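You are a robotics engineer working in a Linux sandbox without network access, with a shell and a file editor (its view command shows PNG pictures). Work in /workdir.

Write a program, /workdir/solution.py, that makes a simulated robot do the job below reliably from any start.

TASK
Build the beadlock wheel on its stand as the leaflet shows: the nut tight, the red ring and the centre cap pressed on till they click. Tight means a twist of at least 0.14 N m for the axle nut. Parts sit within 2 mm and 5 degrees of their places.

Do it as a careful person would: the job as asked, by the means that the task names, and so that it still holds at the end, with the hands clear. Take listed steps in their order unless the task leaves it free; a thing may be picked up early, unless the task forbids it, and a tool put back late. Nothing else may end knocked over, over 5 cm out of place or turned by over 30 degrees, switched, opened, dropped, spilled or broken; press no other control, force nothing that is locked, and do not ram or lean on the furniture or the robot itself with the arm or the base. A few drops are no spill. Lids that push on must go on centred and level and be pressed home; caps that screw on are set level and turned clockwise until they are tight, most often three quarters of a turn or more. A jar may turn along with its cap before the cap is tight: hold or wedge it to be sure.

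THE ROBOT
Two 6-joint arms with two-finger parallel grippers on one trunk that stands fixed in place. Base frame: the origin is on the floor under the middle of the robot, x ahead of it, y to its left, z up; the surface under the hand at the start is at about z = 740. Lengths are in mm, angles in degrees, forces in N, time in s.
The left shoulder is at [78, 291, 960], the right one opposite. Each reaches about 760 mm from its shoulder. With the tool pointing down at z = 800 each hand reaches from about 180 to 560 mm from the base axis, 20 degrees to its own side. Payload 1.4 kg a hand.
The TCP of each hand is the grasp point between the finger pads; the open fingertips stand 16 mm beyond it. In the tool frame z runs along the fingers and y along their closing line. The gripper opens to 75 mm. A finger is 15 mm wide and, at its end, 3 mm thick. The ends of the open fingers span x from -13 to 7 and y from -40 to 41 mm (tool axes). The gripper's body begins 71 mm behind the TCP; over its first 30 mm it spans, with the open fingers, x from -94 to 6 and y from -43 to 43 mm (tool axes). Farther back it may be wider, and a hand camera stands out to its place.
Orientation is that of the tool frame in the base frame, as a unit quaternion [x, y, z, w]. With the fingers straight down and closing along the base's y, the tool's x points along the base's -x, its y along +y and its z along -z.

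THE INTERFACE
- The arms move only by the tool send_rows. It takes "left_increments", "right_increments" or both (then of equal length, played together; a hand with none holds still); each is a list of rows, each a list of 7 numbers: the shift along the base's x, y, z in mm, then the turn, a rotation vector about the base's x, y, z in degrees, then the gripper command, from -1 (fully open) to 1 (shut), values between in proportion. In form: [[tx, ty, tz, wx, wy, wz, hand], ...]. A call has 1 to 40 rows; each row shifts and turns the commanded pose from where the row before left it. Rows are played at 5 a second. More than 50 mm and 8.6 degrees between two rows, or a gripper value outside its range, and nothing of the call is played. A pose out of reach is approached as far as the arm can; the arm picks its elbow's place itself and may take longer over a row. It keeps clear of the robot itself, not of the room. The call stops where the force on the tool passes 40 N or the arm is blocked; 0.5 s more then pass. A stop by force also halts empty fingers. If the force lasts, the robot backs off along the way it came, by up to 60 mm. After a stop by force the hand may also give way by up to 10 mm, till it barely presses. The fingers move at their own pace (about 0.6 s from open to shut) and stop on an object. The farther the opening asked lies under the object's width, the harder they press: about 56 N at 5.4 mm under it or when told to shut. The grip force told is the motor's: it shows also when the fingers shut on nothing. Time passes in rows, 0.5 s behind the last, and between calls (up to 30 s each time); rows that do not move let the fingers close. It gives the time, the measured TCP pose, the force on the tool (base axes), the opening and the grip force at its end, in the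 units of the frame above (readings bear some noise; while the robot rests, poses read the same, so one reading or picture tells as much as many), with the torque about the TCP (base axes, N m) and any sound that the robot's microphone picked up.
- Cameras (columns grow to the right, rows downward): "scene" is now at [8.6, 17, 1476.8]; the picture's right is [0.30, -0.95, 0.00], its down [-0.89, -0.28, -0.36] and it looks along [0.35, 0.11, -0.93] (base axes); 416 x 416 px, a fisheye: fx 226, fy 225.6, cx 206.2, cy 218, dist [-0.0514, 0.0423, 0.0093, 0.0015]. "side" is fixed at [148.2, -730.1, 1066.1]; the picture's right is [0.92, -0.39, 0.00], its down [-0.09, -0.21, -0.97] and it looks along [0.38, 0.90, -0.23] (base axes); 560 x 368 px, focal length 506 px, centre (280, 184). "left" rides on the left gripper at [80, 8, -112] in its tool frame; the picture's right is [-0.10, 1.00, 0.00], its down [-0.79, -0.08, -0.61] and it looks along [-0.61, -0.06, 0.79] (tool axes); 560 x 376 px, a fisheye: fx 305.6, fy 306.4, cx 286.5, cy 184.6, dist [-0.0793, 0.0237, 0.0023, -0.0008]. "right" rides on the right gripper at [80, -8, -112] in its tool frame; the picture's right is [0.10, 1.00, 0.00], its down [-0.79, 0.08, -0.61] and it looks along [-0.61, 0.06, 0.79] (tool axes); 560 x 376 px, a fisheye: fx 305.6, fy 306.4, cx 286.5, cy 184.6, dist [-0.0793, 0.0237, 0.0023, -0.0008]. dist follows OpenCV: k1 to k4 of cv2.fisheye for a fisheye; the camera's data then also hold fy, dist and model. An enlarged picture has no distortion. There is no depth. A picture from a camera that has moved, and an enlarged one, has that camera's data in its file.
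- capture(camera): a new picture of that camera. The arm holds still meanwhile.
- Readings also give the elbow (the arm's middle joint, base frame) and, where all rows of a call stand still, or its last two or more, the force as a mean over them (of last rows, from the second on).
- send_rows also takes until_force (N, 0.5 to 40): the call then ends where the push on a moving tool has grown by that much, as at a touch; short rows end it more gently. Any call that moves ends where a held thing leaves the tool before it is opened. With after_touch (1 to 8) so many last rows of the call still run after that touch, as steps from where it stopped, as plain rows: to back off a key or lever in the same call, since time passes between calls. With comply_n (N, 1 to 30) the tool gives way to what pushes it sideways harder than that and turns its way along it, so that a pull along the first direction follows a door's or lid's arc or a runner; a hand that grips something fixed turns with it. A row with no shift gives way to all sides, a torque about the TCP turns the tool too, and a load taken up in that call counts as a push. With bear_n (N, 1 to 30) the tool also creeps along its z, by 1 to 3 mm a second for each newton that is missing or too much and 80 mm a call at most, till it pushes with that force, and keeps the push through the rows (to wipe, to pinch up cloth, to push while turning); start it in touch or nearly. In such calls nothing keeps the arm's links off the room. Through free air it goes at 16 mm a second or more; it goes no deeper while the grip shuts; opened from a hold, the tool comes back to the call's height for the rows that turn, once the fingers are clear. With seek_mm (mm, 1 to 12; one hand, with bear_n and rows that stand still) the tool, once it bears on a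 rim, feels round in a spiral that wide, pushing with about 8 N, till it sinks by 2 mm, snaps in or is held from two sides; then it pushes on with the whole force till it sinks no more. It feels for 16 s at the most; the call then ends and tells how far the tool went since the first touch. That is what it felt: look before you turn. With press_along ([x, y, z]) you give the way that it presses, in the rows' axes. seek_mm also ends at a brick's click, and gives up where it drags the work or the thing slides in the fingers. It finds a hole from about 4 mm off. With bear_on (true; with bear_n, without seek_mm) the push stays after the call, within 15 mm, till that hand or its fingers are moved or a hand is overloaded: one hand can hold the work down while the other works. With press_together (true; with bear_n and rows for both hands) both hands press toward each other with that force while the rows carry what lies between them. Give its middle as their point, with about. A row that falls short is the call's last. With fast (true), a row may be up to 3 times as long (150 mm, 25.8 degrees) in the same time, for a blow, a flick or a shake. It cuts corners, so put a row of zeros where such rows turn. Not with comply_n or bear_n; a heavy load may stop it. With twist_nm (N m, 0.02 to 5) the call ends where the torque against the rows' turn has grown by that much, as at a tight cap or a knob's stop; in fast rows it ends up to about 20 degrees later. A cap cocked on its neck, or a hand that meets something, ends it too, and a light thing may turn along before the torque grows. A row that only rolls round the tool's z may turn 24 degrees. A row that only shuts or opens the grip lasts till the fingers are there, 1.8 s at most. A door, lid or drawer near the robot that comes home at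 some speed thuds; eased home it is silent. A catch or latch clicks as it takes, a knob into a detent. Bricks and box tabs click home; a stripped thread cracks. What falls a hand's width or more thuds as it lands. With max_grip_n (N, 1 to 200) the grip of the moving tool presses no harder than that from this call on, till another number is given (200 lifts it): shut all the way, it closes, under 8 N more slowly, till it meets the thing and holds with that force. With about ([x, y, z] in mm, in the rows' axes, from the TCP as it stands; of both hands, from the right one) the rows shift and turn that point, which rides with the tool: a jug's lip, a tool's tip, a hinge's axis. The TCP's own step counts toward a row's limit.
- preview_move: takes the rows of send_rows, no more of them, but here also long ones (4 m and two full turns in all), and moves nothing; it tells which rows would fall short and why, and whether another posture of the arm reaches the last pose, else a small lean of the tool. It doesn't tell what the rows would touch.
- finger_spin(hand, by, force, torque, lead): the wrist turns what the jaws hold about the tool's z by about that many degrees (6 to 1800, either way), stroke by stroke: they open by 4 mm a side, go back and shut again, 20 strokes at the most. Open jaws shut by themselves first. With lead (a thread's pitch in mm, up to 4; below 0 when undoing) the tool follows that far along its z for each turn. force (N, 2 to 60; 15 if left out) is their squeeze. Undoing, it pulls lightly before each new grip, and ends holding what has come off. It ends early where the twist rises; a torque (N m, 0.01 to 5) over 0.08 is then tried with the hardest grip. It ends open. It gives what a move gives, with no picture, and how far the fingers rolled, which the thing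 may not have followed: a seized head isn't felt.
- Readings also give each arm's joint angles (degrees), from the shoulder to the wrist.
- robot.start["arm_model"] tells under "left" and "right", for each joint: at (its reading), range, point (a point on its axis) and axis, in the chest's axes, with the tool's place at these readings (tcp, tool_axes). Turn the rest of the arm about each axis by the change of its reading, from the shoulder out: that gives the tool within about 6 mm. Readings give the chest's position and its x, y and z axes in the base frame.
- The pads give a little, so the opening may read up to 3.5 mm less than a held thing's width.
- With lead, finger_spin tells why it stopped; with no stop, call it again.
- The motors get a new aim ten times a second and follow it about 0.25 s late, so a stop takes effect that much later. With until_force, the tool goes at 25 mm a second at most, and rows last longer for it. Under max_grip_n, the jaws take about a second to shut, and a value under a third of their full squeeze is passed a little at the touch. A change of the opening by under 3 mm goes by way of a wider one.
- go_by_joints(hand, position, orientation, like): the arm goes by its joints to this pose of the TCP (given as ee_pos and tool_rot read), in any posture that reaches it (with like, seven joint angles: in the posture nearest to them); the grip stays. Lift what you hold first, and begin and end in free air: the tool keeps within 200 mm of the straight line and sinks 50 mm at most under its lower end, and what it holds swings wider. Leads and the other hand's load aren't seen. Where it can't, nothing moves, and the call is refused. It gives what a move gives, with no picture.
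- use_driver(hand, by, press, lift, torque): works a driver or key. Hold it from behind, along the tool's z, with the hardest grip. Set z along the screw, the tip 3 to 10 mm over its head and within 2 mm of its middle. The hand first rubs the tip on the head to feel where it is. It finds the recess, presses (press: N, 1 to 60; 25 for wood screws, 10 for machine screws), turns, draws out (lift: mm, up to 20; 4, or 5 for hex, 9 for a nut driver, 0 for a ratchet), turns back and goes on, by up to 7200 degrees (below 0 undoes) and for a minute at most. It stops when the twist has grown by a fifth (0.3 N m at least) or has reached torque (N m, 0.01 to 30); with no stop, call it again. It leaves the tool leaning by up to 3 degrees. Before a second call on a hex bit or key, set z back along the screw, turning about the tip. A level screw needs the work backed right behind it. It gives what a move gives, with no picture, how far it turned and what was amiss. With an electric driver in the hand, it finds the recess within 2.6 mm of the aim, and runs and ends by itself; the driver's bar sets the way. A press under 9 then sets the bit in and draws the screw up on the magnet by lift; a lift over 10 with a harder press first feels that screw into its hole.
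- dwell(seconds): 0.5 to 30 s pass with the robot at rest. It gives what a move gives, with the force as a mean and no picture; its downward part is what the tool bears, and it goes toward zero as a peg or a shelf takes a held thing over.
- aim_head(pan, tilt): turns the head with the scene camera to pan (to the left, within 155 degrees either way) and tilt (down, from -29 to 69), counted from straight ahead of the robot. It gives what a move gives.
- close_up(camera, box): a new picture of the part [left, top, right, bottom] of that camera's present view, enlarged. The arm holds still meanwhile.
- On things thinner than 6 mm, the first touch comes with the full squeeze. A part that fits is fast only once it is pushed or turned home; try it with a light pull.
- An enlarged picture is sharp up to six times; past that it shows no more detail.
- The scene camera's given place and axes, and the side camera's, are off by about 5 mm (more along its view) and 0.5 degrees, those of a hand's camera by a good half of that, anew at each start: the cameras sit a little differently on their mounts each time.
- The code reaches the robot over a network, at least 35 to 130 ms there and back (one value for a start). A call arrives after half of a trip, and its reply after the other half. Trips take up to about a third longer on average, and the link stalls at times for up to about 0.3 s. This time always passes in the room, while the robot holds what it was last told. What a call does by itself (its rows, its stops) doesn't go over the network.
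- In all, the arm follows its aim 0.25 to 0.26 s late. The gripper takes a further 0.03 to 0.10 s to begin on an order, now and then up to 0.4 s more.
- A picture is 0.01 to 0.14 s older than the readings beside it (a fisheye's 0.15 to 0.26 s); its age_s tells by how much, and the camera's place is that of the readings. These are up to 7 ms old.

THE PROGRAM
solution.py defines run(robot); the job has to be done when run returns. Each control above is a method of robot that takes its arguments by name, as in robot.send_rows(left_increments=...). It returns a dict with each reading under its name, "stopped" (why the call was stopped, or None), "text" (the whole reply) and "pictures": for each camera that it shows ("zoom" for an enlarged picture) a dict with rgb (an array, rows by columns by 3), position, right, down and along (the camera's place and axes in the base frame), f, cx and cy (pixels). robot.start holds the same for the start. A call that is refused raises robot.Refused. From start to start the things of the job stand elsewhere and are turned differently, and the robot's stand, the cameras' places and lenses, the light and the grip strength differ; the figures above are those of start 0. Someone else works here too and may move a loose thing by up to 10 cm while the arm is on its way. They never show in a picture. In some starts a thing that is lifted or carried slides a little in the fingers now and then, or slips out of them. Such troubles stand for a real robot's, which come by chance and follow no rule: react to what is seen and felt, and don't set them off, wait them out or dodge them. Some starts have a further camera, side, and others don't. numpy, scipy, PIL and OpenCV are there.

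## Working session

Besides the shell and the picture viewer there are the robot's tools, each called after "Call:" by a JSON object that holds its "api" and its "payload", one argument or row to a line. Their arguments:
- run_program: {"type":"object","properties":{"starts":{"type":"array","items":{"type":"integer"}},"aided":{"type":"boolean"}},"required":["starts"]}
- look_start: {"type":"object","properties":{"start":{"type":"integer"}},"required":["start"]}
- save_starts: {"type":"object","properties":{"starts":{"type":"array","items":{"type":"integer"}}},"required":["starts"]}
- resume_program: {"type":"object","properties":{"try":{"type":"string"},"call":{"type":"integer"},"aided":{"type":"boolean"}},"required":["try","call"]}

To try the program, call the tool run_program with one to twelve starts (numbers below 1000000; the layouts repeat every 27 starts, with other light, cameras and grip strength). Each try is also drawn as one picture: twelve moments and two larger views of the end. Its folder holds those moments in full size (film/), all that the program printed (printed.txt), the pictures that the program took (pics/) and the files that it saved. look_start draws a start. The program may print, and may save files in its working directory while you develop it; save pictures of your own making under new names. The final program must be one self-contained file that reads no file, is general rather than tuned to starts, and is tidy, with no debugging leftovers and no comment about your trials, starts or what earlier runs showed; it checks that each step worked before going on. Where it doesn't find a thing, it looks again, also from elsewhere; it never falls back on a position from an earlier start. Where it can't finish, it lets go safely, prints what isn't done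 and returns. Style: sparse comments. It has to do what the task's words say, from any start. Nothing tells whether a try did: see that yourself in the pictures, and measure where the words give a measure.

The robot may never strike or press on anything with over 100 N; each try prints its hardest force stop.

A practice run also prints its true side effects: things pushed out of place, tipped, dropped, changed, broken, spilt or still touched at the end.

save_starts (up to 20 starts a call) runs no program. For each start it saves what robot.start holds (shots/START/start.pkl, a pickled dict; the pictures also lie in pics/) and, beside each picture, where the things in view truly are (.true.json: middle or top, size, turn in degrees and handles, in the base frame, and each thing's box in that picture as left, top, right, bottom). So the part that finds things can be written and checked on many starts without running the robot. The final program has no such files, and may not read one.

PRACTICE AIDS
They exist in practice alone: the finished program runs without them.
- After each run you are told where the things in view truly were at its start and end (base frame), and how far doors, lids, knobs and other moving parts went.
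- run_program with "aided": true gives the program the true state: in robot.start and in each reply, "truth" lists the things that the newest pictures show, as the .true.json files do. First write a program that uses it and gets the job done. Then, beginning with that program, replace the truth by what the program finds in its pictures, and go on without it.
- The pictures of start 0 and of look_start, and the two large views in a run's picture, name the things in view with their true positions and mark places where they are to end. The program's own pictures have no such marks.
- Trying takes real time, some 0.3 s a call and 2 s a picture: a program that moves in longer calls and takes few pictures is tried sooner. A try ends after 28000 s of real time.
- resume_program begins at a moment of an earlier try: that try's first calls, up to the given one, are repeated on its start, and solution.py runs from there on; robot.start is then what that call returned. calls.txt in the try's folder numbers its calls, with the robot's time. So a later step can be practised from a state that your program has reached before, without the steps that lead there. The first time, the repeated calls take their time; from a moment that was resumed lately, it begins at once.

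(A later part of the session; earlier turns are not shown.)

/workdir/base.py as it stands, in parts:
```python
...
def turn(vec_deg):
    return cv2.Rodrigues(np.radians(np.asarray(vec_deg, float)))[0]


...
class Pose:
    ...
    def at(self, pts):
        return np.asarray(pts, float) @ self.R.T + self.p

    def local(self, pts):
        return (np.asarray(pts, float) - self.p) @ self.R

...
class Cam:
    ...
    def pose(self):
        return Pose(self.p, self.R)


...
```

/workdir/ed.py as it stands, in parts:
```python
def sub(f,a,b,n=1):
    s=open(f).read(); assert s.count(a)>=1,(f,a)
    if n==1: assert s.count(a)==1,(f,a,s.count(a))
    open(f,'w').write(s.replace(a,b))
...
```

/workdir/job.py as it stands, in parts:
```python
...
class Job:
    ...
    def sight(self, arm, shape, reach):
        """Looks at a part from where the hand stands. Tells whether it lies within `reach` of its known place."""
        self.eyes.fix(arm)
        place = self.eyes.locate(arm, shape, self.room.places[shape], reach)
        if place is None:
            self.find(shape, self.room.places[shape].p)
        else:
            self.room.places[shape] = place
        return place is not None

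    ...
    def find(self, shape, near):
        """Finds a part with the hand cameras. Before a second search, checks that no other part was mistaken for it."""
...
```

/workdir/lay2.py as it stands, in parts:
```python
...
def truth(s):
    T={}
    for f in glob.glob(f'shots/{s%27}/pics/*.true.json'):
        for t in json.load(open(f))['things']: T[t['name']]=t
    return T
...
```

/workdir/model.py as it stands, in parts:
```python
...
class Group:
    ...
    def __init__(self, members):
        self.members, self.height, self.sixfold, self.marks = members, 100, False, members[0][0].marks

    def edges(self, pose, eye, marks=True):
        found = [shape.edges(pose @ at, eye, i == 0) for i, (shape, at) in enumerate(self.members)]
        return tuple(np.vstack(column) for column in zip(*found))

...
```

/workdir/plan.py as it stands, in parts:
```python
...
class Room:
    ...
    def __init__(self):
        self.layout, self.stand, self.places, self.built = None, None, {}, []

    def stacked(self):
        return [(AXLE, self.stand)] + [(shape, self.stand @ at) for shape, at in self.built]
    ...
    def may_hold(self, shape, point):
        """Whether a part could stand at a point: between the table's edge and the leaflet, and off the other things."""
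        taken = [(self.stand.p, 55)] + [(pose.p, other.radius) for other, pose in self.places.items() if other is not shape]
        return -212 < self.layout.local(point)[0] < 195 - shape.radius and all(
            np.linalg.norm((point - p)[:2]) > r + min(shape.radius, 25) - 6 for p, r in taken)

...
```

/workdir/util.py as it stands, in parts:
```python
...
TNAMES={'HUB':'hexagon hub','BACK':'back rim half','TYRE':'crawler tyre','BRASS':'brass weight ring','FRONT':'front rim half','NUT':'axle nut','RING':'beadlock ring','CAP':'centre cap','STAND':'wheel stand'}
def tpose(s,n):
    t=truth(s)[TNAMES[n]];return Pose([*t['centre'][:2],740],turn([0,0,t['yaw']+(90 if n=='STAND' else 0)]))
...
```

```bash
cd /workdir && sed -n 330,610p job.py; cat dev.py d_topple.py d_t1.py
```

```text
            if self.clicks(arm, forces) or self.holds(arm):
                return True
            arm.press(5)
            arm.wiggle()
        return "snap" in arm.heard

    def on_stack(self, arm, step, yaw=0.0):
        """The pose over the stand of a part that sits on the stack, or None."""
        room, shape = self.room, step.shape
        room.built.append((shape, Pose([0, 0, step.seat], turn([0, 0, yaw - room.stand.yaw]))))
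        try:
            self.look(arm)
        finally:
            room.built.pop()
        stand = self.seen_stand
        pic = self.eyes.snap(arm, stand.at([0, 0, step.seat + shape.height - 5]), 110)
        stack = [(part, stand @ room.stand.inv() @ pose) for part, pose in room.stacked()]
        fits = []
        for z in np.arange(step.seat, step.mouth + 9, 3):
            pose = Pose(stand.at([0, 0, z]), turn([0, 0, yaw]))
            if shape.sixfold and fits:
                pose = best_yaw(pic, shape, pose, stack)
            fits.append(refine(pic, shape, pose, [0.5, 0.5, 2, 1.5, 1.5, 10], stack, widths=COARSE_TO_FINE))
            if fits[-1][1] > 0.58:
                break
        note("on stack", np.array([(stand.local(pose.p)[2], score) for pose, score in fits]).T)
        pose, score = max(fits, key=lambda fit: fit[1] + 0.05 * (fit is fits[0]))
        note("placed", stand.local(pose.p), pose.yaw - yaw, pose.tilt, score)
        show("placed", pic, [(shape, pose)], stack)
        if shape is HUB:
            self.hex_yaw = pose.yaw
        if shape is BRASS:
            others = [body for body in stack if body[0] is not HUB] + [(shape, pose)]
            hub = best_yaw(pic, HUB, stand @ room.built[0][1], others)
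            hub, sure = refine(pic, HUB, hub, [0.5, 0.5, 1, 0.3, 0.3, 5], others)
            self.hex_yaw = hub.yaw if sure > 0.35 else self.hex_yaw
            note("hub", stand.local(hub.p), hub.yaw, sure)
        return stand.inv() @ pose if score > 0.35 else None

    def push(self, step, seen):
        """Pushes a part on the stack home with the fingertips, where it stands highest."""
        tips = Pinch(0, step.push, 0, 1.5)
        top = Pose(self.room.stand.at([0, 0, seen.p[2] + step.shape.height]))
        high = self.room.stand.R @ -seen.R[:, 2]
        across = np.degrees(np.arctan2(high[1], high[0])) + 90

        def cost(way):
            arm, heading, lean = way[1:]
            return (way[0] + 0.7 * (arm is not self.working) + abs(np.sin(np.radians(heading - across))) * seen.tilt
                    + pose_cost(arm, self.room, tips.tool(top.p, heading, lean), step.push, (AXLE,)))

        _, arm, heading, lean = min(grips(self.arms, step.shape, {10: 0, 20: 1, 0: 1, 30: 3}, top), key=cost)
        self.use(arm)
        arm.open_to(step.push, 0)
        self.travel(arm, tips.tool(top.p + 25 * UP, heading, lean))
        for _ in range(2):
            self.look(arm)
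            goal = tips.tool(self.seen_stand.at(top.p - self.room.stand.p), heading, lean)
            arm.hover(goal, 8)
        arm.heard = ""
        arm.sink(goal, 2)
        if step.shape in (RING, CAP):
            self.pushes += 1
            self.fast |= self.clicks(arm, (4, 9, 14, 19, 23)) or self.pushes > 1
        else:
            arm.press(6)
            arm.press(10)
        arm.relax()
        arm.move(aloft(arm.tool).shifted(-UP * 15), 10)
        arm.open_to(step.grip.opening)

    def sweep(self, step):
        """The arm and the lean that can turn the nut farthest at a stroke, and the stroke's first and last headings."""
        foot, ways = self.room.stand.at([0, 0, step.seat]), []
        for arm, (lean, cost) in itertools.product(self.arms, {10: 0, 20: 10, 0: 20, 30: 40}.items()):
            headings = arm.bearing(foot) + np.arange(100, -101, -10)
            free = [pose_cost(arm, self.room, step.grip.tool(foot, heading, lean), 30, (AXLE,)) < 9.5 for heading in headings]
            for ok, run in itertools.groupby(zip(free, headings), key=lambda pair: pair[0]):
                span = [heading for _, heading in run]
                if ok and len(span) > 4:
                    ways.append((span[0] - span[-1] - cost - 40 * (arm is not self.working), arm, lean, span[0], span[-1]))
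        if not ways:
            raise Trouble("neither arm can turn the nut")
        return max(ways, key=lambda way: way[0])[1:]

    def arc(self, arm, step, lean, z, first, last, stride):
        """Joint angles for the hand as it turns round the axle."""
        path = []
        for heading in np.linspace(first, last, int(np.ceil(abs(last - first) / stride)) + 1)[1:]:
            path.append(arm.joints(step.grip.tool(self.seen_stand.at([0, 0, z]), heading, lean), path[-1] if path else None))
        return path

    def stroke(self, arm, step, lean, z, first, last, squeeze, stride):
        """Grips the nut, and gives the aims that turn it while bearing on it lightly."""
        arm.move(step.grip.tool(self.seen_stand.at([0, 0, z]), first, lean), hold=0)
        arm.open_to(0, 5, max_grip_n=squeeze)
        push = arm.give(-UP * 3)
        return [aim + push for aim in arm.leads(self.arc(arm, step, lean, z - 0.5, first, last, stride))]

    def back_stroke(self, arm, step, lean, z, first, last):
        arm.open_to(30, 2)
        arm.send(arm.leads(self.arc(arm, step, lean, z, last, first, 16)), 2, fast=True)

    def screw(self, step, z):
        """Runs the nut down with a light grip, which slips before it can do harm, and then tightens it."""
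        arm, lean, first, last = self.sweep(step)
        note("sweep", arm.side, lean, first - last)
        self.use(arm)
        arm.open_to(30, 0)
        self.travel(arm, step.grip.tool(self.room.stand.at([0, 0, z + 25]), first, lean))
        self.look(arm)
        arm.hover(step.grip.tool(self.seen_stand.at([0, 0, z]), first, lean), 8)
        self.look(arm)
        arm.sink(step.grip.tool(self.seen_stand.at([0, 0, z]), first, lean))
        advance, idle, running = THREAD_PITCH * (first - last) / 360, 0, []
        while z > step.seat + 0.7:
            before = z
            for _ in range(int(np.clip((z - step.seat) / advance, 1, 5))):
                arm.send(self.stroke(arm, step, lean, z, first, last, 14, 12), 3, fast=True)
                note("stroke", z, arm.gap, arm.force, arm.torque, arm.aim - arm.q)
                running.append(arm.twist)
                z -= advance
                self.back_stroke(arm, step, lean, z, first, last)
            z = self.nut_height(arm, z, before)
            idle = idle + 1 if z > before - 0.2 else 0
            if idle and z < step.seat + 1.5:
                break
            if idle > 1:
                raise Trouble("the nut does not run down its thread")
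        self.tighten(arm, step, lean, first, last, max(np.median(running or [0.13]), 0.08))
        self.let_go(arm, step.grip)

    def tighten(self, arm, step, lean, first, last, friction):
        """Turns on with the full grip, a little at a time, till the twist beyond the wrist's friction is ample."""
        most = 0.0
        for _ in range(int(900 / (first - last)) + 1):
            aims = self.stroke(arm, step, lean, step.seat + 0.2, first, last, 200, 6)
            while aims:
                count = 3 if most < TIGHT else 2
                arm.send(aims[:count], 3)
                aims, most = aims[count:], max(most, arm.twist - friction)
                note("twist", arm.torque, arm.gap, (arm.aim - arm.q)[5], arm.heard, arm.twist - friction)
                if most > AMPLE_TWIST:
                    return
            arm.relax()
            self.back_stroke(arm, step, lean, step.seat, first, last)
        if most < 1.3 * TIGHT:
            raise Trouble("the nut would not tighten")

    def nut_height(self, arm, low, high):
        self.look(arm)
        stand = self.seen_stand
        pic = self.eyes.snap(arm, stand.at([0, 0, low + 10]), 60)
        stack = [(part, stand @ at) for part, at in self.room.built]
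        pose, score = max((refine(pic, NUT, Pose(stand.at([0, 0, z])), [0.4, 0.4, 2, 0.5, 0.5, 0], stack, widths=COARSE_TO_FINE)
                           for z in (low - 3, low - 1.5, low, high)), key=lambda fit: fit[1])
        note("  nut", stand.local(pose.p), score)
        show("nut", pic, [(NUT, pose)], stack)
        if score < 0.3:
            raise Trouble("the nut is not seen on the axle")
        return stand.local(pose.p)[2]

    def finish(self, step, seen):
        """Brings a part that sits on the stack home. Tells whether it is."""
        shape = step.shape
        if shape is NUT and seen.p[2] < step.let_go + 2 and seen.tilt < 5:
            self.screw(step, seen.p[2])
            return True
        home = seen.p[2] < step.seat + 2 and seen.tilt < 3
        if home and (self.fast or shape not in (RING, CAP)):
            return True
        if step.push is not None and seen.p[2] < (step.let_go if shape is BRASS else step.mouth + 3):
            self.push(step, seen)
        else:
            self.room.places[shape] = self.room.stand @ Pose(seen.p, turn([0, 0, seen.yaw]))
        return False

    def recover(self, step, mishap):
        """Frees the hand after a mishap. Gives where the part was last."""
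        arm, room = self.working, self.room
        last = (arm.tool @ arm.holding[0][1]).p if arm.holding else room.places.get(step.shape, room.stand).p
        note("RECOVER", last, arm.gap)
        self.fast |= "snap" in arm.heard
        if self.taken_by and not isinstance(mishap, Slipped):
            self.failed.append(self.taken_by)
        if arm.holding and not isinstance(mishap, Slipped):
            self.put_aside(arm)
        else:
            arm.holding = []
            arm.open_to(max(step.grip.opening, arm.gap), max_grip_n=200)
            arm.move(aloft(arm.tool), 10)
        if isinstance(mishap, StandLost):
            self.view(room.stand.p)
            self.eyes.find_stand(self.working)
        if isinstance(mishap, NoGrip):
            self.find(step.shape, last)
        return last

    def put_aside(self, arm):
        arm.relax()
        arm.move(aloft(arm.tool), 8)
        self.set_down(arm, self.room.free_spots(arm.holding[0][0], arm)[:20])

    def build(self, step):
        """Gets one part home, whatever state a mishap has left it in."""
        room, shape = self.room, step.shape
        self.failed, self.taken_by, self.fast, self.pushes = [], None, False, 0
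        for arm in self.arms:
            arm.heard = ""
        last, yaw, mishap = room.stand.p, 0.0, None
        for _ in range(8):
            try:
                if mishap:
                    trouble, mishap = mishap, None
                    last = self.recover(step, trouble)
                    if shape not in room.places and np.linalg.norm((last - room.stand.p)[:2]) < 70:
                        self.view(room.stand.p)
                if shape in room.places:
                    yaw, last = self.mount(self.fetch(step), step), room.stand.p
                seen = self.on_stack(self.working, step, yaw) if np.linalg.norm((last - room.stand.p)[:2]) < 70 else None
                if seen is None:
                    self.find(shape, last)
                elif self.finish(step, seen):
                    room.built.append((shape, Pose([0, 0, step.seat], turn([0, 0, seen.yaw]))))
                    return
            except (Trouble, self.robot.Refused) as trouble:
                note("MISHAP", repr(trouble))
                mishap = trouble
        raise mishap or Trouble("the %s would not go home" % step.name)

    def begin(self):
        """Surveys the table with the hands in two places, since they hide some of it, and finds the rest from close by."""
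        pics = self.eyes.head_views(10)
        for pan, wider in ((10, 0), (25, 14), (-10, 14)):
            for arm in self.arms:
                self.park(arm, wider)
            pics += self.eyes.head_views(pan)
            if self.eyes.survey(pics):
                break
        else:
            raise Trouble("the stand is nowhere to be seen")
        for arm in sorted(self.arms, key=lambda arm: np.linalg.norm(arm.kin.pts[0] - self.room.stand.p)):
            with contextlib.suppress(Trouble):
                self.use(arm)
        for step in STEPS * 2:
            if step.shape not in self.room.places:
                self.find(step.shape, self.room.stand.p)

    def leave(self):
        """Puts down what a hand still holds, and takes the hands away."""
        arm = self.working
        if arm is None:
            return
        if arm.holding:
            try:
                self.put_aside(arm)
            except (Trouble, self.robot.Refused) as trouble:
                print("A part could not be put down:", trouble)
        arm.open_to(min(arm.gap + 10, 75))
        self.park(arm)


def run(robot):
    job, todo = Job(timed(robot)), list(STEPS)
    try:
        job.begin()
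        while todo:
            note("=====", todo[0].name, robot.start["time"], timed.report())
            job.build(todo[0])
            todo.pop(0)
        print("The wheel is built.")
    except (Trouble, robot.Refused) as trouble:
        print("Not done: %s (%s)." % (", ".join(step.name for step in todo), trouble))
    job.leave()
    note("=====", timed.report())

PARTS={v:k for k,v in NAMES.items()}
np.set_printoptions(suppress=True,precision=2,linewidth=200)
def note(*a):
    with open('log.txt','a') as f: print(*[round(float(x),2) if isinstance(x,(float,np.floating)) else x for x in a],file=f)
log=note
def show(name,pic,items,others=(),size=560):
    im=(255*(pic.rgb/255.)**.6).astype(np.uint8)
    for s,p in items:
        for q in pic.visible(s,p,others)[1]: cv2.circle(im,(int(q[0]*16),int(q[1]*16)),10,(0,255,0),-1,cv2.LINE_AA,4)
    show.n=getattr(show,'n',0)+1
    cv2.imwrite('%02d_%s.png'%(show.n,name),im[:,:,::-1])
def cheat(robot,room,eyes):
    s=int(np.argmin(np.linalg.norm(np.array(LEFT)-robot.start['left_ee_pos'],axis=1)))
    for k,(x,y,a) in LAY[s].items():
        if k=='STAND': room.stand=Pose([x,y,TABLE],turn([0,0,a+90]))
        else: room.places[globals()[k]]=Pose([x,y,TABLE],turn([0,0,a]))
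    eyes.mat=Pose(room.stand.p,room.stand.R)

def side(robot,name='side'):
    pass

def dump(pic,arm,eyes):
    import pickle
    def P(p): return None if p is None else (p.p,p.R)
    N={v:k for k,v in PARTS.items()};r=eyes.room
    with open('dump.pkl','ab') as f: pickle.dump(dict(pose=P(arm.tool@pic.mount),mount=P(pic.mount),gap=arm.gap,side=arm.side,q=arm.q,t=arm.reply['time'],mat=P(eyes.mat),stand=P(r.stand),
      places={N[s]:P(p) for s,p in r.places.items()},built=[(N[s],P(p)) for s,p in r.built],holding=[(N[s],P(p)) for s,p in arm.holding],f=pic.f[0],c=pic.c),f)

import time as _time
class timed:
    T={};t0=_time.time();now=0
    def __init__(s,r): s.r=r
    def __getattr__(s,k):
        f=getattr(s.r,k)
        if k in('start','Refused'): return f
        def g(**kw):
            t=_time.time();x=f(**kw);e=timed.T.setdefault(k,[0,0]);e[0]+=1;e[1]+=_time.time()-t;timed.now=x.get('time',timed.now);timed.last=x
            if 'heard' in x: note('HEARD',x['heard'])
            return x
        return g
    @staticmethod
    def report(): return 'sim %.0f real %.0f cpu %.0f'%(timed.now,_time.time()-timed.t0,_time.process_time()),{k:(v[0],round(v[1])) for k,v in timed.T.items()}
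Arm.force=property(lambda a:np.array(a.reply[a.side+'_contact_force']))

_rest=best_rest
MODE={'flip':False}
def best_rest(arm,room,shape,held,gap,spots):
    return _rest(arm,room,shape,held@Pose([0,0,shape.height],turn([180,0,0])) if MODE['flip'] else held,gap,spots)
def topple(job,shape):
    room=job.room;MODE['flip']=True
    for k in range(2):
        place=room.places[shape];g=job.grip=WaistPinch(shape,place)
        spots={a:room.free_spots(shape,a)[:9:4] for a in job.arms}
        c,arm,h,l=best_grip(job.arms if k==0 else [arm],room,shape,g,g.leans,place,lambda a,held:best_rest(a,room,shape,held,g.opening,spots[a])[0])
        note('topple',NAMES[shape],c,arm and arm.side,h,l)
        if arm is None: MODE['flip']=False;return
        job.taken_by=arm,h,l;job.use(arm);arm.open_to(g.opening,0)
        job.travel(arm,g.on(place,h,l).shifted(UP*(62-g.low)))
        if k==0: job.sight(arm,shape,20)
    try:
        if job.grasp(arm,shape,h,l): job.set_down(arm,spots[arm])
    finally: MODE['flip']=False

TN={HUB:'hexagon hub',BACK:'back rim half',BRASS:'brass weight ring',FRONT:'front rim half',NUT:'axle nut',RING:'beadlock ring',CAP:'centre cap'}
def run(robot):
    job=Job(timed(robot));job.begin();real=job.find
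    def find(shape,near):
        p=near*[1,1,0]+TABLE*UP
        for off in([0,0,0],[30,60,0],[-50,-50,0]):
            arm=job.view(p+off)
            if arm is None: continue
            job.eyes.snap(arm,p+off,190+2*shape.radius)
            T=timed.last.get('truth');note('TRUTH',NAMES[shape],[t for t in T if t.get('name')==TN[shape]] if isinstance(T,list) else T)
            try:
                t=[t for t in T if t['name']==TN[shape]][0];m=np.array(t.get('middle',t.get('centre')));p=m*[1,1,0]+TABLE*UP
            except Exception as e: note('no truth',e);m=p
            job.eyes.snap(arm,m,2*shape.radius+60)
        job.room.places[shape]=Pose(p)
    for shape in(HUB,NUT,CAP,FRONT,BRASS,RING,BACK):
        note('=====',NAMES[shape]);job.find=lambda s,n:real(s,n) if s in job.room.places else find(s,n)
        try: topple(job,shape)
        except Trouble as e:
            note('MISHAP',repr(e));job.recover([s for s in STEPS if s.shape is shape][0],e)
    job.leave()
```

```bash
cd /workdir && cat arm.py ed.py util.py && sed -n 1,60p mock.py | cut -c1-220
```

```text
class Trouble(Exception):
    pass


class Slipped(Trouble):
    pass


class StandLost(Trouble):
    pass


class NoGrip(Trouble):
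    pass


class Calibration:
    """Where the tool truly is at given joint readings: a Kalman filter on joint offsets, sag and a local rest."""

    DOUBT = np.r_[[2.0] * 6, 0, 0.6, 0.6, 2, 1.5, 0.8, 7, 7, 6, 0.5, 0.5, 0.5, [0.8] * 3, [0.35] * 3, [1.0] * 3, [0.2] * 3]

    def __init__(self, kin):
        self.kin, self.x, self.P = kin, np.zeros(30), np.diag(self.DOUBT ** 2)
        self.last, self.odd = None, None

    def nearness(self, tool):
        return 0.0 if self.last is None else np.exp(-np.linalg.norm(self.last.to(tool) * [1, 1, 1, 3, 3, 3]) / 250)

    def weights(self, q):
        tool, pts, axes = self.kin.forward(q)
        return tool, (np.cross((pts[3] + tool.p) / 2 - pts, -UP) * axes).sum(1) / 300, pts, axes

    def tool(self, q):
        told, load, _, _ = self.weights(q)
        tool = self.kin.forward(q + self.x[:6] + self.x[6:12] * load)[0]
        tool = tool.turned(self.x[15:18], np.array([400, 0, TABLE])).shifted(self.x[12:15])
        return (tool @ Pose(self.x[18:21], turn(self.x[21:24]))).plus(self.x[24:] * self.nearness(told))

    def joints(self, goal, q, rounds=6):
        aim = goal
        for _ in range(rounds):
            q = self.kin.inverse(aim.plus(self.tool(q).to(self.kin.forward(q)[0])) if aim is goal else aim, q)
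            if q is None:
                return None
            miss = self.tool(q).to(goal)
            if np.abs(miss).max() < 0.04:
                break
            aim = self.kin.forward(q)[0].plus(miss)
        return q

    def slopes(self, q, point):
        tool, load, pts, axes = self.weights(q)

        def spin(ways, centres):
            return np.c_[np.radians(np.cross(ways, point - centres)), ways].T

        def slide(ways):
            return np.c_[ways, np.zeros((3, 3))].T

        eye, joints = np.eye(3), spin(axes, pts)
        return np.hstack([joints, joints * load, slide(eye), spin(eye, np.array([400, 0, TABLE])),
                          slide(tool.R.T), spin(tool.R.T, tool.p), slide(eye), spin(eye, tool.p)])

    def come_to(self, q):
        told = self.kin.forward(q)[0]
        keep = np.r_[np.ones(24), np.full(6, 0.7 * self.nearness(told))]
        self.x, self.last, self.odd = self.x * keep, told, None
        self.P = self.P * np.outer(keep, keep) + np.diag((1 - keep ** 2) * self.DOUBT ** 2)

    def spread(self, q, point):
        J = self.slopes(q, point)
        return J @ self.P @ J.T

    def learn(self, q, mount, seen, noise, gate=45):
        """Takes in a measured camera pose. One far off the mark counts only if a second view from the same stop agrees."""
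        J, miss = self.slopes(q, seen.p), (self.tool(q) @ mount).to(seen)
        borne_out = self.odd is not None and np.linalg.norm((miss - self.odd) * [1, 1, 1, 3, 3, 3]) < 2
        P = self.P + np.diag(self.DOUBT ** 2) * borne_out
        S = J @ P @ J.T + noise
        if miss @ np.linalg.solve(S, miss) > gate:
            self.odd = miss
            return False
        gain, before = P @ J.T @ np.linalg.inv(S), self.x
        for _ in range(3):
            self.x = before + gain @ ((self.tool(q) @ mount).to(seen) + J @ (self.x - before))
        self.P, self.odd = P - gain @ J @ P, None
        return True


class Arm:
    """One arm, steered in joint space so that the lag that friction leaves in each joint can be made up for."""

    LAG = np.array([[-0.25, -1.55, -0.8, -0.7, -0.45, -0.45], [0.25, 1.2, 0.55, 0.55, 0.45, 0.45]])
    RUN_UP = np.array([0.45, 0.8, 0.9, 0.9, 0.9, 1.0])
    STIFFNESS = np.array([80, 80, 80, 40, 10, 10])

    def __init__(self, robot, side):
        start = robot.start
        self.robot, self.side, self.sign = robot, side, 1 if side == "left" else -1
        self.kin = Kinematics(start["arm_model"][side], np.array(start["chest position"], float))
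        self.cal = Calibration(self.kin)
        self.grip, self.holding, self.taken, self.span, self.heard = -1.0, [], None, 0.0, ""
        self.read(start)
        self.sent, self.aim = self.told, self.q.copy()
        self.lag, self.rising, self.slope = self.LAG.copy(), np.ones(6, bool), UP
        self.lens = Cam(start["pictures"][side])
        self.nominal = self.mount = self.told.inv() @ self.lens.pose

    def read(self, reply):
        s = self.side
        self.reply, self.gap = reply, reply[s + "_finger_gap"]
        self.heard += str(reply.get("heard", ""))
        self.torque = np.array(reply[s + "_torque"])
        self.told = Pose(reply[s + "_ee_pos"], Rot.from_quat(reply[s + "_tool_rot"]).as_matrix())
        q = np.array(reply[s + "_joint angles"], float)[[0, 1, 3, 4, 5, 6]]
        tool, pts, axes = self.kin.forward(q)
        weight = np.repeat([1 / 0.12, 1 / 0.08], 3)
        J = np.c_[np.radians(np.cross(axes, tool.p - pts)), axes].T * weight[:, None]
        self.q = q + np.linalg.solve(J.T @ J + np.eye(6) / 0.05 ** 2, J.T @ (tool.to(self.told) * weight))

    @property
    def tool(self):
        return self.cal.tool(self.q)

    @property
    def twist(self):
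        """The torque against a clockwise turn, from the reading and from how far the last joint trails its aim."""
        return (self.torque[2] + self.STIFFNESS[5] * np.radians(abs(self.aim - self.q)[5])) / 2

    def bearing(self, point):
        return np.degrees(np.arctan2(point[1] - self.kin.pts[0, 1], point[0] - self.kin.pts[0, 0]))

    def joints(self, goal, q=None):
        q = self.cal.joints(goal, self.q if q is None else q)
        if q is None:
            raise Trouble("a pose is out of the %s arm's reach" % self.side)
        return q

    def send(self, aims, hold=1, **options):
        """Plays joint aims as rows, which count in tenths. Gives why they ended early, if they did."""
        rows, pose, why = [], self.sent, None
        for aim in aims:
            goal = self.kin.forward(aim)[0]
            way = pose.to(goal)
            rows_long = max(np.linalg.norm(way[:3]) / 48, np.linalg.norm(way[3:]) / 8.3) / (3 if options.get("fast") else 1)
            for left in range(max(int(np.ceil(rows_long)), 1), 0, -1):
                step = np.round(pose.to(goal) / left, 1)
                rows.append([*step.tolist(), self.grip])
                pose = pose.plus(step)
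        rows += [[0.0] * 6 + [self.grip]] * hold
        for i in range(0, len(rows), 40):
            self.read(self.robot.send_rows(**{self.side + "_increments": rows[i:i + 40]}, **options))
            why = self.reply["stopped"] or next((k for k in self.reply if "reach" in k), None)
            if why:
                note("STOPPED", why)
                self.take_stock()
                break
        else:
            self.sent, self.aim = pose, aims[-1] if len(aims) else self.aim
        if self.holding and ("left the tool" in str(why) or self.gap < self.span - 6):
            raise Slipped("a part slipped out of the %s hand" % self.side)
        return why

    def take_stock(self):
        """After rows that ended early, makes the commanded pose the measured one."""
        self.sent, self.aim = self.told, self.q.copy()
        place, axes, angles = (self.reply[self.side + key] for key in ("_ee_pos", "_tool_rot", "_joint angles"))
        with contextlib.suppress(self.robot.Refused):
            self.read(self.robot.go_by_joints(hand=self.side, position=place, orientation=axes, like=angles))

    def leads(self, path):
        """Aims that carry each joint along a path against its friction."""
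        aims, mark, lag = [], self.q, self.LAG.mean(0)
        for q in path:
            moves = np.abs(q - mark) > 0.12
            lag = np.where(moves, np.where(q > mark, self.LAG[1], self.LAG[0]), lag)
            mark = np.where(moves, q, mark)
            aims.append(q + lag)
        return aims

    def give(self, force, torque=(0, 0, 0)):
        """How far the aims must lie off the joints for the tool to bear with a force and a torque."""
        tool, pts, axes = self.kin.forward(self.q)
        return np.degrees((np.cross(axes, tool.p - pts) @ force / 1000 + axes @ torque) / self.STIFFNESS)

    def line(self, goal, step=20.0, start=None, q=None):
        """Joint angles along the straight way to a pose, slowing toward its end."""
        start, path = start or self.tool, []
        way = start.to(goal)
        n = int(np.ceil(1.3 * max(np.linalg.norm(way[:3]) / step, np.linalg.norm(way[3:]) / 6, 0.5)))
        for t in np.arange(1, n + 1) / n:
            q = self.joints(start.plus(way * (t + 0.3 * np.sin(np.pi * t) * t)), q)
            path.append(q)
        return path

    def move(self, goal, step=20.0, hold=1):
        return self.send(self.leads(self.line(goal, step)), hold)

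    def rise(self, by, step=20.0, hold=1):
        return self.move(self.tool.shifted(UP * by), step, hold)

    def fall(self, goal, top, bottom):
        """Joint angles from one height over a pose to another, with no joint turning back before the pose."""
        path, way = [], 2 * self.rising - 1
        for z in [*np.linspace(top, bottom, max(int(np.ceil((top - bottom) / 4)), 2) + 1), min(bottom, 5), 0]:
            path.append(self.joints(goal.shifted(self.slope * z), path[-1] if path else None))
        return (np.minimum.accumulate((path * way)[::-1])[::-1] * way)[:-2]

    def hover(self, goal, height, slope=UP):
        """Comes down to a height over a pose with each joint running as it will to the end, and learns their lag."""
        q, self.slope = self.joints(goal), slope
        last = q - self.joints(goal.shifted(slope * 6), q)
        self.rising = np.where(np.abs(last) > 0.04, last > 0, self.rising)
        way, which = 2 * self.rising - 1, (self.rising.astype(int), np.arange(6))
        path = self.fall(goal, height + 14, height)
        path[:2] -= np.outer([1, 0.5], way * np.maximum(self.RUN_UP - way * (path[2] - path[0]), 0))
        why = self.send(self.leads(self.line(self.cal.tool(path[0]), 12)) + list(path[1:] + self.lag[which]), 2)
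        if not why:
            note("    lag", self.aim - self.q - self.lag[which], way)
            self.lag[which] += 0.6 * (np.clip(self.aim - self.q, self.LAG[which] - 1, self.LAG[which] + 1) - self.lag[which])
        return why

    def astray(self, goal, height):
        """How far the tool is from where it should hover over a pose."""
        return np.linalg.norm(self.cal.tool(self.fall(goal, height + 14, height)[-1]).p - self.tool.p)

    def sink(self, goal, press=0.0):
        """Goes on down from hovering."""
        aims = list(self.fall(goal, self.tool.p[2] - goal.p[2], 0)[1:] + self.lag[self.rising.astype(int), np.arange(6)])
        return self.send(aims + [aims[-1] + self.give(-UP * press)] * (press > 0), 2)

    def wiggle(self, size=1.0, roll=0.0):
        """Keeps bearing down while the wrist circles, so that a part finds its way in."""
        middle = np.r_[self.aim[:3], self.aim[3:] - self.lag[self.rising.astype(int), np.arange(6)][3:]]
        swings = [[0, 0, 0, (0.65 + 0.5 * s) * np.cos(a), (0.45 + 1.2 * s) * np.sin(a), roll * np.sin(a * 1.5)]
                  for a, s in zip(np.arange(12) * np.pi / 3, np.linspace(0.4, 1, 12) * size)]
        return self.send([*(middle + swings), middle, self.aim], 2)

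    def swing(self, q_end, hold=1):
        """Goes by the joints, never lower than the straight way."""
        a, b = self.kin.forward(self.q)[0], self.kin.forward(q_end)[0]
        n = int(np.ceil(1.3 * max(np.linalg.norm(b.p - a.p) / 35, np.abs(q_end - self.q).max() / 6, 1)))
        path = []
        for t in np.arange(1, n + 1) / n:
            t += 0.3 * np.sin(np.pi * t) * t
            q = self.q + t * (q_end - self.q)
            pose = self.kin.forward(q)[0]
            sag = a.p[2] + t * (b.p[2] - a.p[2]) - pose.p[2]
            raised = self.kin.inverse(pose.shifted(UP * sag), q) if sag > 1 else q
            path.append(q if raised is None else raised)
        return self.send(self.leads(path), hold)

    def press(self, force, rows=3):
        """Bears straight down from where the tool stands."""
        end = self.q + self.LAG.mean(0) + self.give(-UP * force) + np.sign(self.give(-UP)) * np.ptp(self.LAG, axis=0) * [0, 0.5, 0.3, 0, 0, 0]
        return self.send([self.aim + (end - self.aim) * t for t in np.arange(1, rows + 1) / rows], 2)

    def relax(self):
        return self.send([self.q + self.LAG.mean(0)])

    def open_to(self, gap, hold=2, **options):
        self.grip = float(np.clip(1 - gap / 37.6, -1, 1))
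        self.send([], hold, **options)
def sub(f,a,b,n=1):
    s=open(f).read(); assert s.count(a)>=1,(f,a)
    if n==1: assert s.count(a)==1,(f,a,s.count(a))
    open(f,'w').write(s.replace(a,b))
def between(f,a,b,new):
    s=open(f).read();i=s.index(a);j=s.index(b,i) if b else len(s)
    open(f,'w').write(s[:i]+new+s[j:])
import json,glob,pickle,sys,time,os
for _f in ('base.py','grid.py','model.py','parts.py','sight.py','arm.py','plan.py','bench.py'): exec(open('/workdir/'+_f).read())
np.set_printoptions(suppress=True,precision=2,linewidth=170)
def note(*a): print(*[round(float(x),2) if isinstance(x,(float,np.floating)) else x for x in a])
def show(*a,**k): pass
def loadp(path):
    path=path.replace('.png','')
    d=json.load(open(path+'.json'));d['rgb']=cv2.imread(path+'.png')[:,:,::-1].copy()
    return Picture(d)
def save(n,*ims,cols=None):
    cols=cols or len(ims)
    h=max(i.shape[0] for i in ims);w=max(i.shape[1] for i in ims)
    M=np.zeros(((len(ims)+cols-1)//cols*h,cols*w,3),np.uint8)
    for k,i in enumerate(ims):
        if i.ndim==2:i=np.dstack([i]*3)
        M[k//cols*h:k//cols*h+i.shape[0],k%cols*w:k%cols*w+i.shape[1]]=np.clip(i,0,255)
    cv2.imwrite(f'/workdir/v/{n}.png',M[:,:,::-1])
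def overlay(pic,items,size=560,gamma=0.6,half=None,others=(),centre=None,label=''):
    uv=np.vstack([pic.visible(s,p,others)[1] for s,p in items])
    c=(uv.max(0)+uv.min(0))/2 if centre is None else centre;h=half or (uv.max(0)-uv.min(0)).max()/2+12
    k=size/(2*h);M=np.array([[k,0,size/2-k*c[0]],[0,k,size/2-k*c[1]]])
    im=cv2.warpAffine(pic.rgb,M,(size,size),flags=cv2.INTER_CUBIC)
    im=(255*(im/255.)**gamma).astype(np.uint8)
    for q in uv@M[:,:2].T+M[:,2]: cv2.circle(im,(int(q[0]*16),int(q[1]*16)),10,(0,255,0),-1,cv2.LINE_AA,4)
    cv2.putText(im,label,(3,12),0,.42,(255,0,255),1)
    return im
PARTS={v:k for k,v in NAMES.items()}
from lay2 import truth
TNAMES={'HUB':'hexagon hub','BACK':'back rim half','TYRE':'crawler tyre','BRASS':'brass weight ring','FRONT':'front rim half','NUT':'axle nut','RING':'beadlock ring','CAP':'centre cap','STAND':'wheel stand'}
def tpose(s,n):
    t=truth(s)[TNAMES[n]];return Pose([*t['centre'][:2],740],turn([0,0,t['yaw']+(90 if n=='STAND' else 0)]))
def dumps(run):
    out=[];f=open(f'/workdir/runs/{run}/dump.pkl','rb')
    try:
        while 1: out.append(pickle.load(f))
    except EOFError: pass
    Z=[(p,json.load(open(p))) for p in sorted(glob.glob(f'/workdir/runs/{run}/pics/*_zoom.json'),key=lambda p:int(os.path.basename(p).split('_')[0]))];k=0
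    for d in out:
        while abs(Z[k][1]['f']-d['f'])>.01 or abs(Z[k][1]['cx']-d['c'][0])>.01: k+=1
        d['file']=Z[k][0][:-5];k+=1
    return out
class FakeArm: pass
def scene(d):
    pic=loadp(d['file']);pic.mount=Pose(*d['mount']);pic.mark_fingers(pic.mount,d['gap']);pic=pic.placed(Pose(*d['pose']))
    room=Room();room.stand=Pose(*d['stand']);room.places={PARTS[n]:Pose(*p) for n,p in d['places'].items()};room.built=[(PARTS[n],Pose(*p)) for n,p in d['built']]
    eyes=Eyes(None,room);eyes.mat=Pose(*d['mat']);a=FakeArm();a.tool=pic.pose@pic.mount.inv();a.holding=[(PARTS[n],Pose(*p)) for n,p in d['holding']];a.gap=d['gap']
    return pic,room,eyes,a
Arm.force=property(lambda a:np.array(a.reply[a.side+'_contact_force']))
"""Offline stand-in: ideal arms, ideal eyes, crude parts. Checks logic, reach and clearance. usage: mock.py mode layouts..."""
from util import *
from devdata import LAY
import traceback
exec(open('job.py').read())
V=os.environ.get('V')
def note(*a):
    if V or a[0] in('MISHAP',): print('     ',*[round(float(x),2) if isinstance(x,(float,np.floating)) else x for x in a])
import util;util.note=note
class timed:
    def __new__(c,r): return r
    report=staticmethod(lambda:'')
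Arm.LAG=Arm.LAG*0;Arm.STIFFNESS=Arm.STIFFNESS*300
ST={s.shape:s for s in STEPS}
class World:
    class Refused(Exception): pass
    def __init__(w,s,mode,rng):
        w.start=pickle.load(open(f'shots/{s}/start.pkl','rb'));w.parts={};w.rng=rng;w.mode=mode
        off=rng.normal(0,6,3)*[1,1,0]
        for k,(x,y,a) in LAY[s].items():
            P=Pose(np.array([x,y,TABLE])+off,turn([0,0,a+90*(k=='STAND')]))
            if k=='STAND': w.stand=P
            else: w.parts[globals()[k]]=P
        w.on=[];w.held={};w.kin={};w.q={};w.cmd={};w.gap={};w.rows=0;w.calls=0;w.pics=0;w.heard=None;w.snapped=set();w.nut=67.5;w.worst={};w.moved=set()
        for sd in('left','right'):
            w.kin[sd]=Kinematics(w.start['arm_model'][sd],np.array(w.start['chest position']));w.q[sd]=np.array(w.start[sd+'_joint angles'])[[0,1,3,4,5,6]];w.gap[sd]=75.
            w.cmd[sd]=Pose(w.start[sd+'_ee_pos'],Rot.from_quat(w.start[sd+'_tool_rot']).as_matrix())
    def tool(w,sd): return w.kin[sd].forward(w.q[sd])[0]
    def reply(w,stopped=None):
        r=dict(stopped=stopped,time=w.rows/5+w.calls*.6,text='')
        for sd in w.q:
            T=w.tool(sd);tw=0.06+max(0,61.4-w.nut)*.6*(w.held.get(sd,(0,))[0] is NUT)
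            r.update({sd+'_ee_pos':T.p.tolist(),sd+'_tool_rot':Rot.from_matrix(T.R).as_quat().tolist(),sd+'_finger_gap':w.gap[sd],sd+'_contact_force':[0,0,0],sd+'_torque':[0,0,tw],sd+'_joint angles':np.insert(w.q[sd],2,0
        if w.heard: r['heard']=w.heard;w.heard=None
        return r
    def go_by_joints(w,hand,**k): w.cmd[hand]=w.tool(hand);return w.reply()
    def drop(w,sd,scatter=0):
        sh,_=w.held.pop(sd);P=w.parts[sh];L=w.stand.local(P.p)
        if np.hypot(*L[:2])<3 and L[2]<ST[sh].mouth+(30 if scatter else 0):
            z=w.nut if sh is NUT else ST[sh].seat
            if 'stuck' in w.mode and sh not in w.moved and sh is not NUT and sh is not HUB: z=ST[sh].seat+4 if ST[sh].push is not None else ST[sh].mouth;w.moved.add(sh);w.snapped.discard(sh)
            w.parts[sh]=Pose(w.stand.at([0,0,z]),turn([0,0,P.yaw]))
            if sh not in w.on: w.on.append(sh)
        else:
            if not scatter and L[2]>3: print('   LET FALL',NAMES[sh],L)
            w.parts[sh]=Pose([*P.p[:2],TABLE],turn([0,0,P.yaw]))
            if scatter: w.shove(sh,scatter)
            if sh in w.on: w.on.remove(sh)
    def shove(w,sh,d):
        P=w.parts[sh]
        for i in range(500):
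            a=w.rng.uniform(0,360);p=P.p+turn([0,0,a])@[d*w.rng.uniform(.7,1)+i*.3,0,0];L=w.stand.local(p)
            if -200<L[0]<135 and np.abs(L[:2]).max()>62+sh.radius+10 and all(np.linalg.norm((p-o.p)[:2])>k.radius+sh.radius+20 for k,o in w.parts.items() if k is not sh): break
        w.parts[sh]=Pose(p,turn([0,0,a]));note('MISHAP' if 'tell' in w.mode else 'shove',NAMES[sh],P.p,p,w.stand.local(p))
    def send_rows(w,fast=False,max_grip_n=None,**k):
        (key,rows),=k.items();sd=key.split('_')[0];w.calls+=1;assert 0<len(rows)<=40
        for r in rows:
            w.rows+=1;r=np.array(r);m=3 if fast else 1
            if np.linalg.norm(r[:3])>50*m or np.linalg.norm(r[3:6])>8.6*m or abs(r[6])>1: raise w.Refused('row %s'%r)
            w.cmd[sd]=w.cmd[sd].plus(r[:6]);q=w.kin[sd].inverse(w.cmd[sd],w.q[sd])
```

```bash
cd /workdir && python3 - <<'E'
from ed import *
sub('model.py','''        self.members, self.height, self.sixfold, self.marks = members, 100, False, members[0][0].marks
''','''        self.members, self.height, self.sixfold, self.marks = members, 100, False, members[0][0].marks

    def middle(self, pose):
        return pose.at([0, 0, self.height / 2])
''')
sub('job.py','int(900 / (first - last))','int(1500 / (first - last))')
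E
./build.sh dev.py job.py && timeout 500 python3 mock.py plain 17 8 2>&1 | tail -20
```

```text
The wheel is built.
17 8 nut 60.28 2 rows 1775 calls 281 pics 81 {} 10s
The wheel is built.
8 8 nut 60.86 2 rows 1947 calls 322 pics 93 {} 22s
```

```bash
cd /workdir && python3 - <<'E'
from util import *
for s in range(27):
    try:
        T=truth(s)
    except Exception as e:
        print(s,'none');continue
    st=tpose(s,'STAND');st=st@Pose([0,0,0],turn([0,0,180*(st.R[0,0]<0)]))
    if s==0: print(list(T.keys()))
    out=[]
    for k,t in T.items():
        if k not in TNAMES.values():
            out.append((k[:12],st.local(t['centre']).round(0).tolist(),t.get('size'),round(t['yaw']-st.yaw)))
    print(s,out)
E
```

```text
['hexagon hub', 'back rim half', 'brass weight ring', 'crawler tyre', 'front rim half', 'axle nut', 'beadlock ring', 'centre cap', 'printed bumper', 'wheel stand', 'brown mailer left inner wall', 'brown mailer left wall top', 'brown mailer left outer wall', 'brown mailer left back ear', 'brown mailer left lid wing', 'wheel leaflet']Traceback (most recent call last):
  File "<stdin>", line 12, in <module>
KeyError: 'yaw'
```

```bash
cd /workdir && python3 - <<'E'
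from util import *
for s in [0,1,2,3,5,8,10,17,22,229%27]:
    try:
        T=truth(s)
    except Exception as e:
        print(s,'none');continue
    st=tpose(s,'STAND');st=st@Pose([0,0,0],turn([0,0,180*(st.R[0,0]<0)]))
    out=[]
    for k,t in T.items():
        if k in('printed bumper','wheel leaflet','brown mailer left outer wall'):
            out.append((k[:12],st.local(t['centre']).round(0).tolist()))
    print(s,out)
print(T['wheel leaflet'],T.get('printed bumper'))
E
ls runs/047_start229
```

```text
0 [('printed bump', [-45.0, -350.0, 9.0]), ('brown mailer', [-63.0, -527.0, 1.0]), ('wheel leafle', [313.0, -75.0, 133.0])]
1 [('wheel leafle', [309.0, -88.0, 133.0]), ('printed bump', [-45.0, -350.0, 9.0])]
2 [('printed bump', [-45.0, -350.0, 9.0]), ('brown mailer', [-63.0, -528.0, 1.0]), ('wheel leafle', [275.0, -55.0, 133.0])]
3 [('printed bump', [-45.0, -350.0, 9.0]), ('brown mailer', [-63.0, -528.0, 1.0])]
5 [('printed bump', [-46.0, -350.0, 9.0]), ('brown mailer', [-64.0, -528.0, 1.0])]
8 [('printed bump', [-45.0, -351.0, 9.0]), ('brown mailer', [-63.0, -528.0, 1.0])]
10 [('printed bump', [-45.0, -350.0, 9.0])]
17 [('printed bump', [-45.0, -350.0, 9.0]), ('brown mailer', [-63.0, -528.0, 1.0])]
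22 [('printed bump', [-45.0, -349.0, 9.0]), ('wheel leafle', [318.0, -52.0, 133.0])]
13 [('wheel leafle', [308.0, -96.0, 133.0]), ('printed bump', [-45.0, -350.0, 9.0])]
{'name': 'wheel leaflet', 'centre': [560.0, -321.0, 873.0], 'size': [420.0, 193.0, 265.0], 'yaw': -131.0, 'tilt': 0, 'foot_top_z': [740.0, 1005.0], 'box': [-38, 134, 114, 368]} {'name': 'printed bumper', 'centre': [131.0, -251.0, 749.0], 'size': [116.0, 24.0, 17.0], 'yaw': -51.0, 'tilt': 0, 'foot_top_z': [740.0, 757.0], 'box': [-26, 65, -14, 82]}
01_locate.png
02_locate.png
03_grip.png
04_held.png
05_locate.png
06_locate.png
07_locate.png
08_grip.png
09_held.png
100_locate.png
101_locate.png
102_locate.png
103_locate.png
104_locate.png
105_stand.png
106_placed.png
107_locate.png
108_locate.png
109_locate.png
10_held.png
110_locate.png
111_locate.png
112_locate.png
113_locate.png
114_locate.png
115_stand.png
116_placed.png
117_locate.png
118_locate.png
119_locate.png
11_stand.png
120_locate.png
121_locate.png
122_locate.png
123_locate.png
124_locate.png
125_locate.png
126_locate.png
12_held.png
13_stand.png
14_held.png
15_stand.png
16_held.png
17_stand.png
18_stand.png
19_placed.png
20_locate.png
21_locate.png
22_grip.png
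23_held.png
24_held.png
25_stand.png
26_held.png
27_stand.png
28_held.png
29_stand.png
30_held.png
31_stand.png
32_held.png
33_stand.png
34_stand.png
35_placed.png
36_locate.png
37_locate.png
38_locate.png
39_locate.png
40_locate.png
41_locate.png
42_locate.png
43_locate.png
44_locate.png
45_locate.png
46_locate.png
47_locate.png
48_locate.png
49_locate.png
50_locate.png
51_locate.png
52_stand.png
53_placed.png
54_locate.png
55_locate.png
56_locate.png
57_locate.png
58_locate.png
59_locate.png
60_locate.png
61_locate.png
62_locate.png
63_stand.png
64_placed.png
65_locate.png
66_locate.png
67_locate.png
68_locate.png
69_locate.png
70_locate.png
71_locate.png
72_locate.png
73_locate.png
74_stand.png
75_placed.png
76_locate.png
77_locate.png
78_locate.png
79_locate.png
80_locate.png
81_locate.png
82_locate.png
83_locate.png
84_locate.png
85_locate.png
86_locate.png
87_locate.png
88_locate.png
89_locate.png
90_locate.png
91_locate.png
92_stand.png
93_placed.png
94_locate.png
95_locate.png
96_locate.png
97_locate.png
98_locate.png
99_locate.png
calls.txt
dump.pkl
film
film.png
log.txt
pics
printed.txt
solution.py
```

```bash
cd /workdir && python3 - <<'E'
from ed import *
sub('plan.py','''        self.layout, self.stand, self.places, self.built = None, None, {}, []
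''','''        self.layout, self.stand, self.places, self.built = None, None, {}, []
        self.moved, self.fallen = set(), set()
''')
sub('plan.py','''        """Whether a part could stand at a point: between the table's edge and the leaflet, and off the other things."""
''','''        """Whether a part could lie at a point: off the other things, and short of the leaflet unless it has strayed."""
''')
sub('plan.py','''        return -212 < self.layout.local(point)[0] < 195 - shape.radius and all(
''','''        far = 240 if shape in self.moved | self.fallen else 195 - shape.radius
        return -212 < self.layout.local(point)[0] < far and all(
''')
sub('job.py','''        if place is None:
            self.find(shape, self.room.places[shape].p)
''','''        if place is None:
            self.room.moved.add(shape)
            self.find(shape, self.room.places[shape].p)
''')
E
./build.sh dev.py job.py d_topple.py d_t1.py
```

```text
(no output)
```

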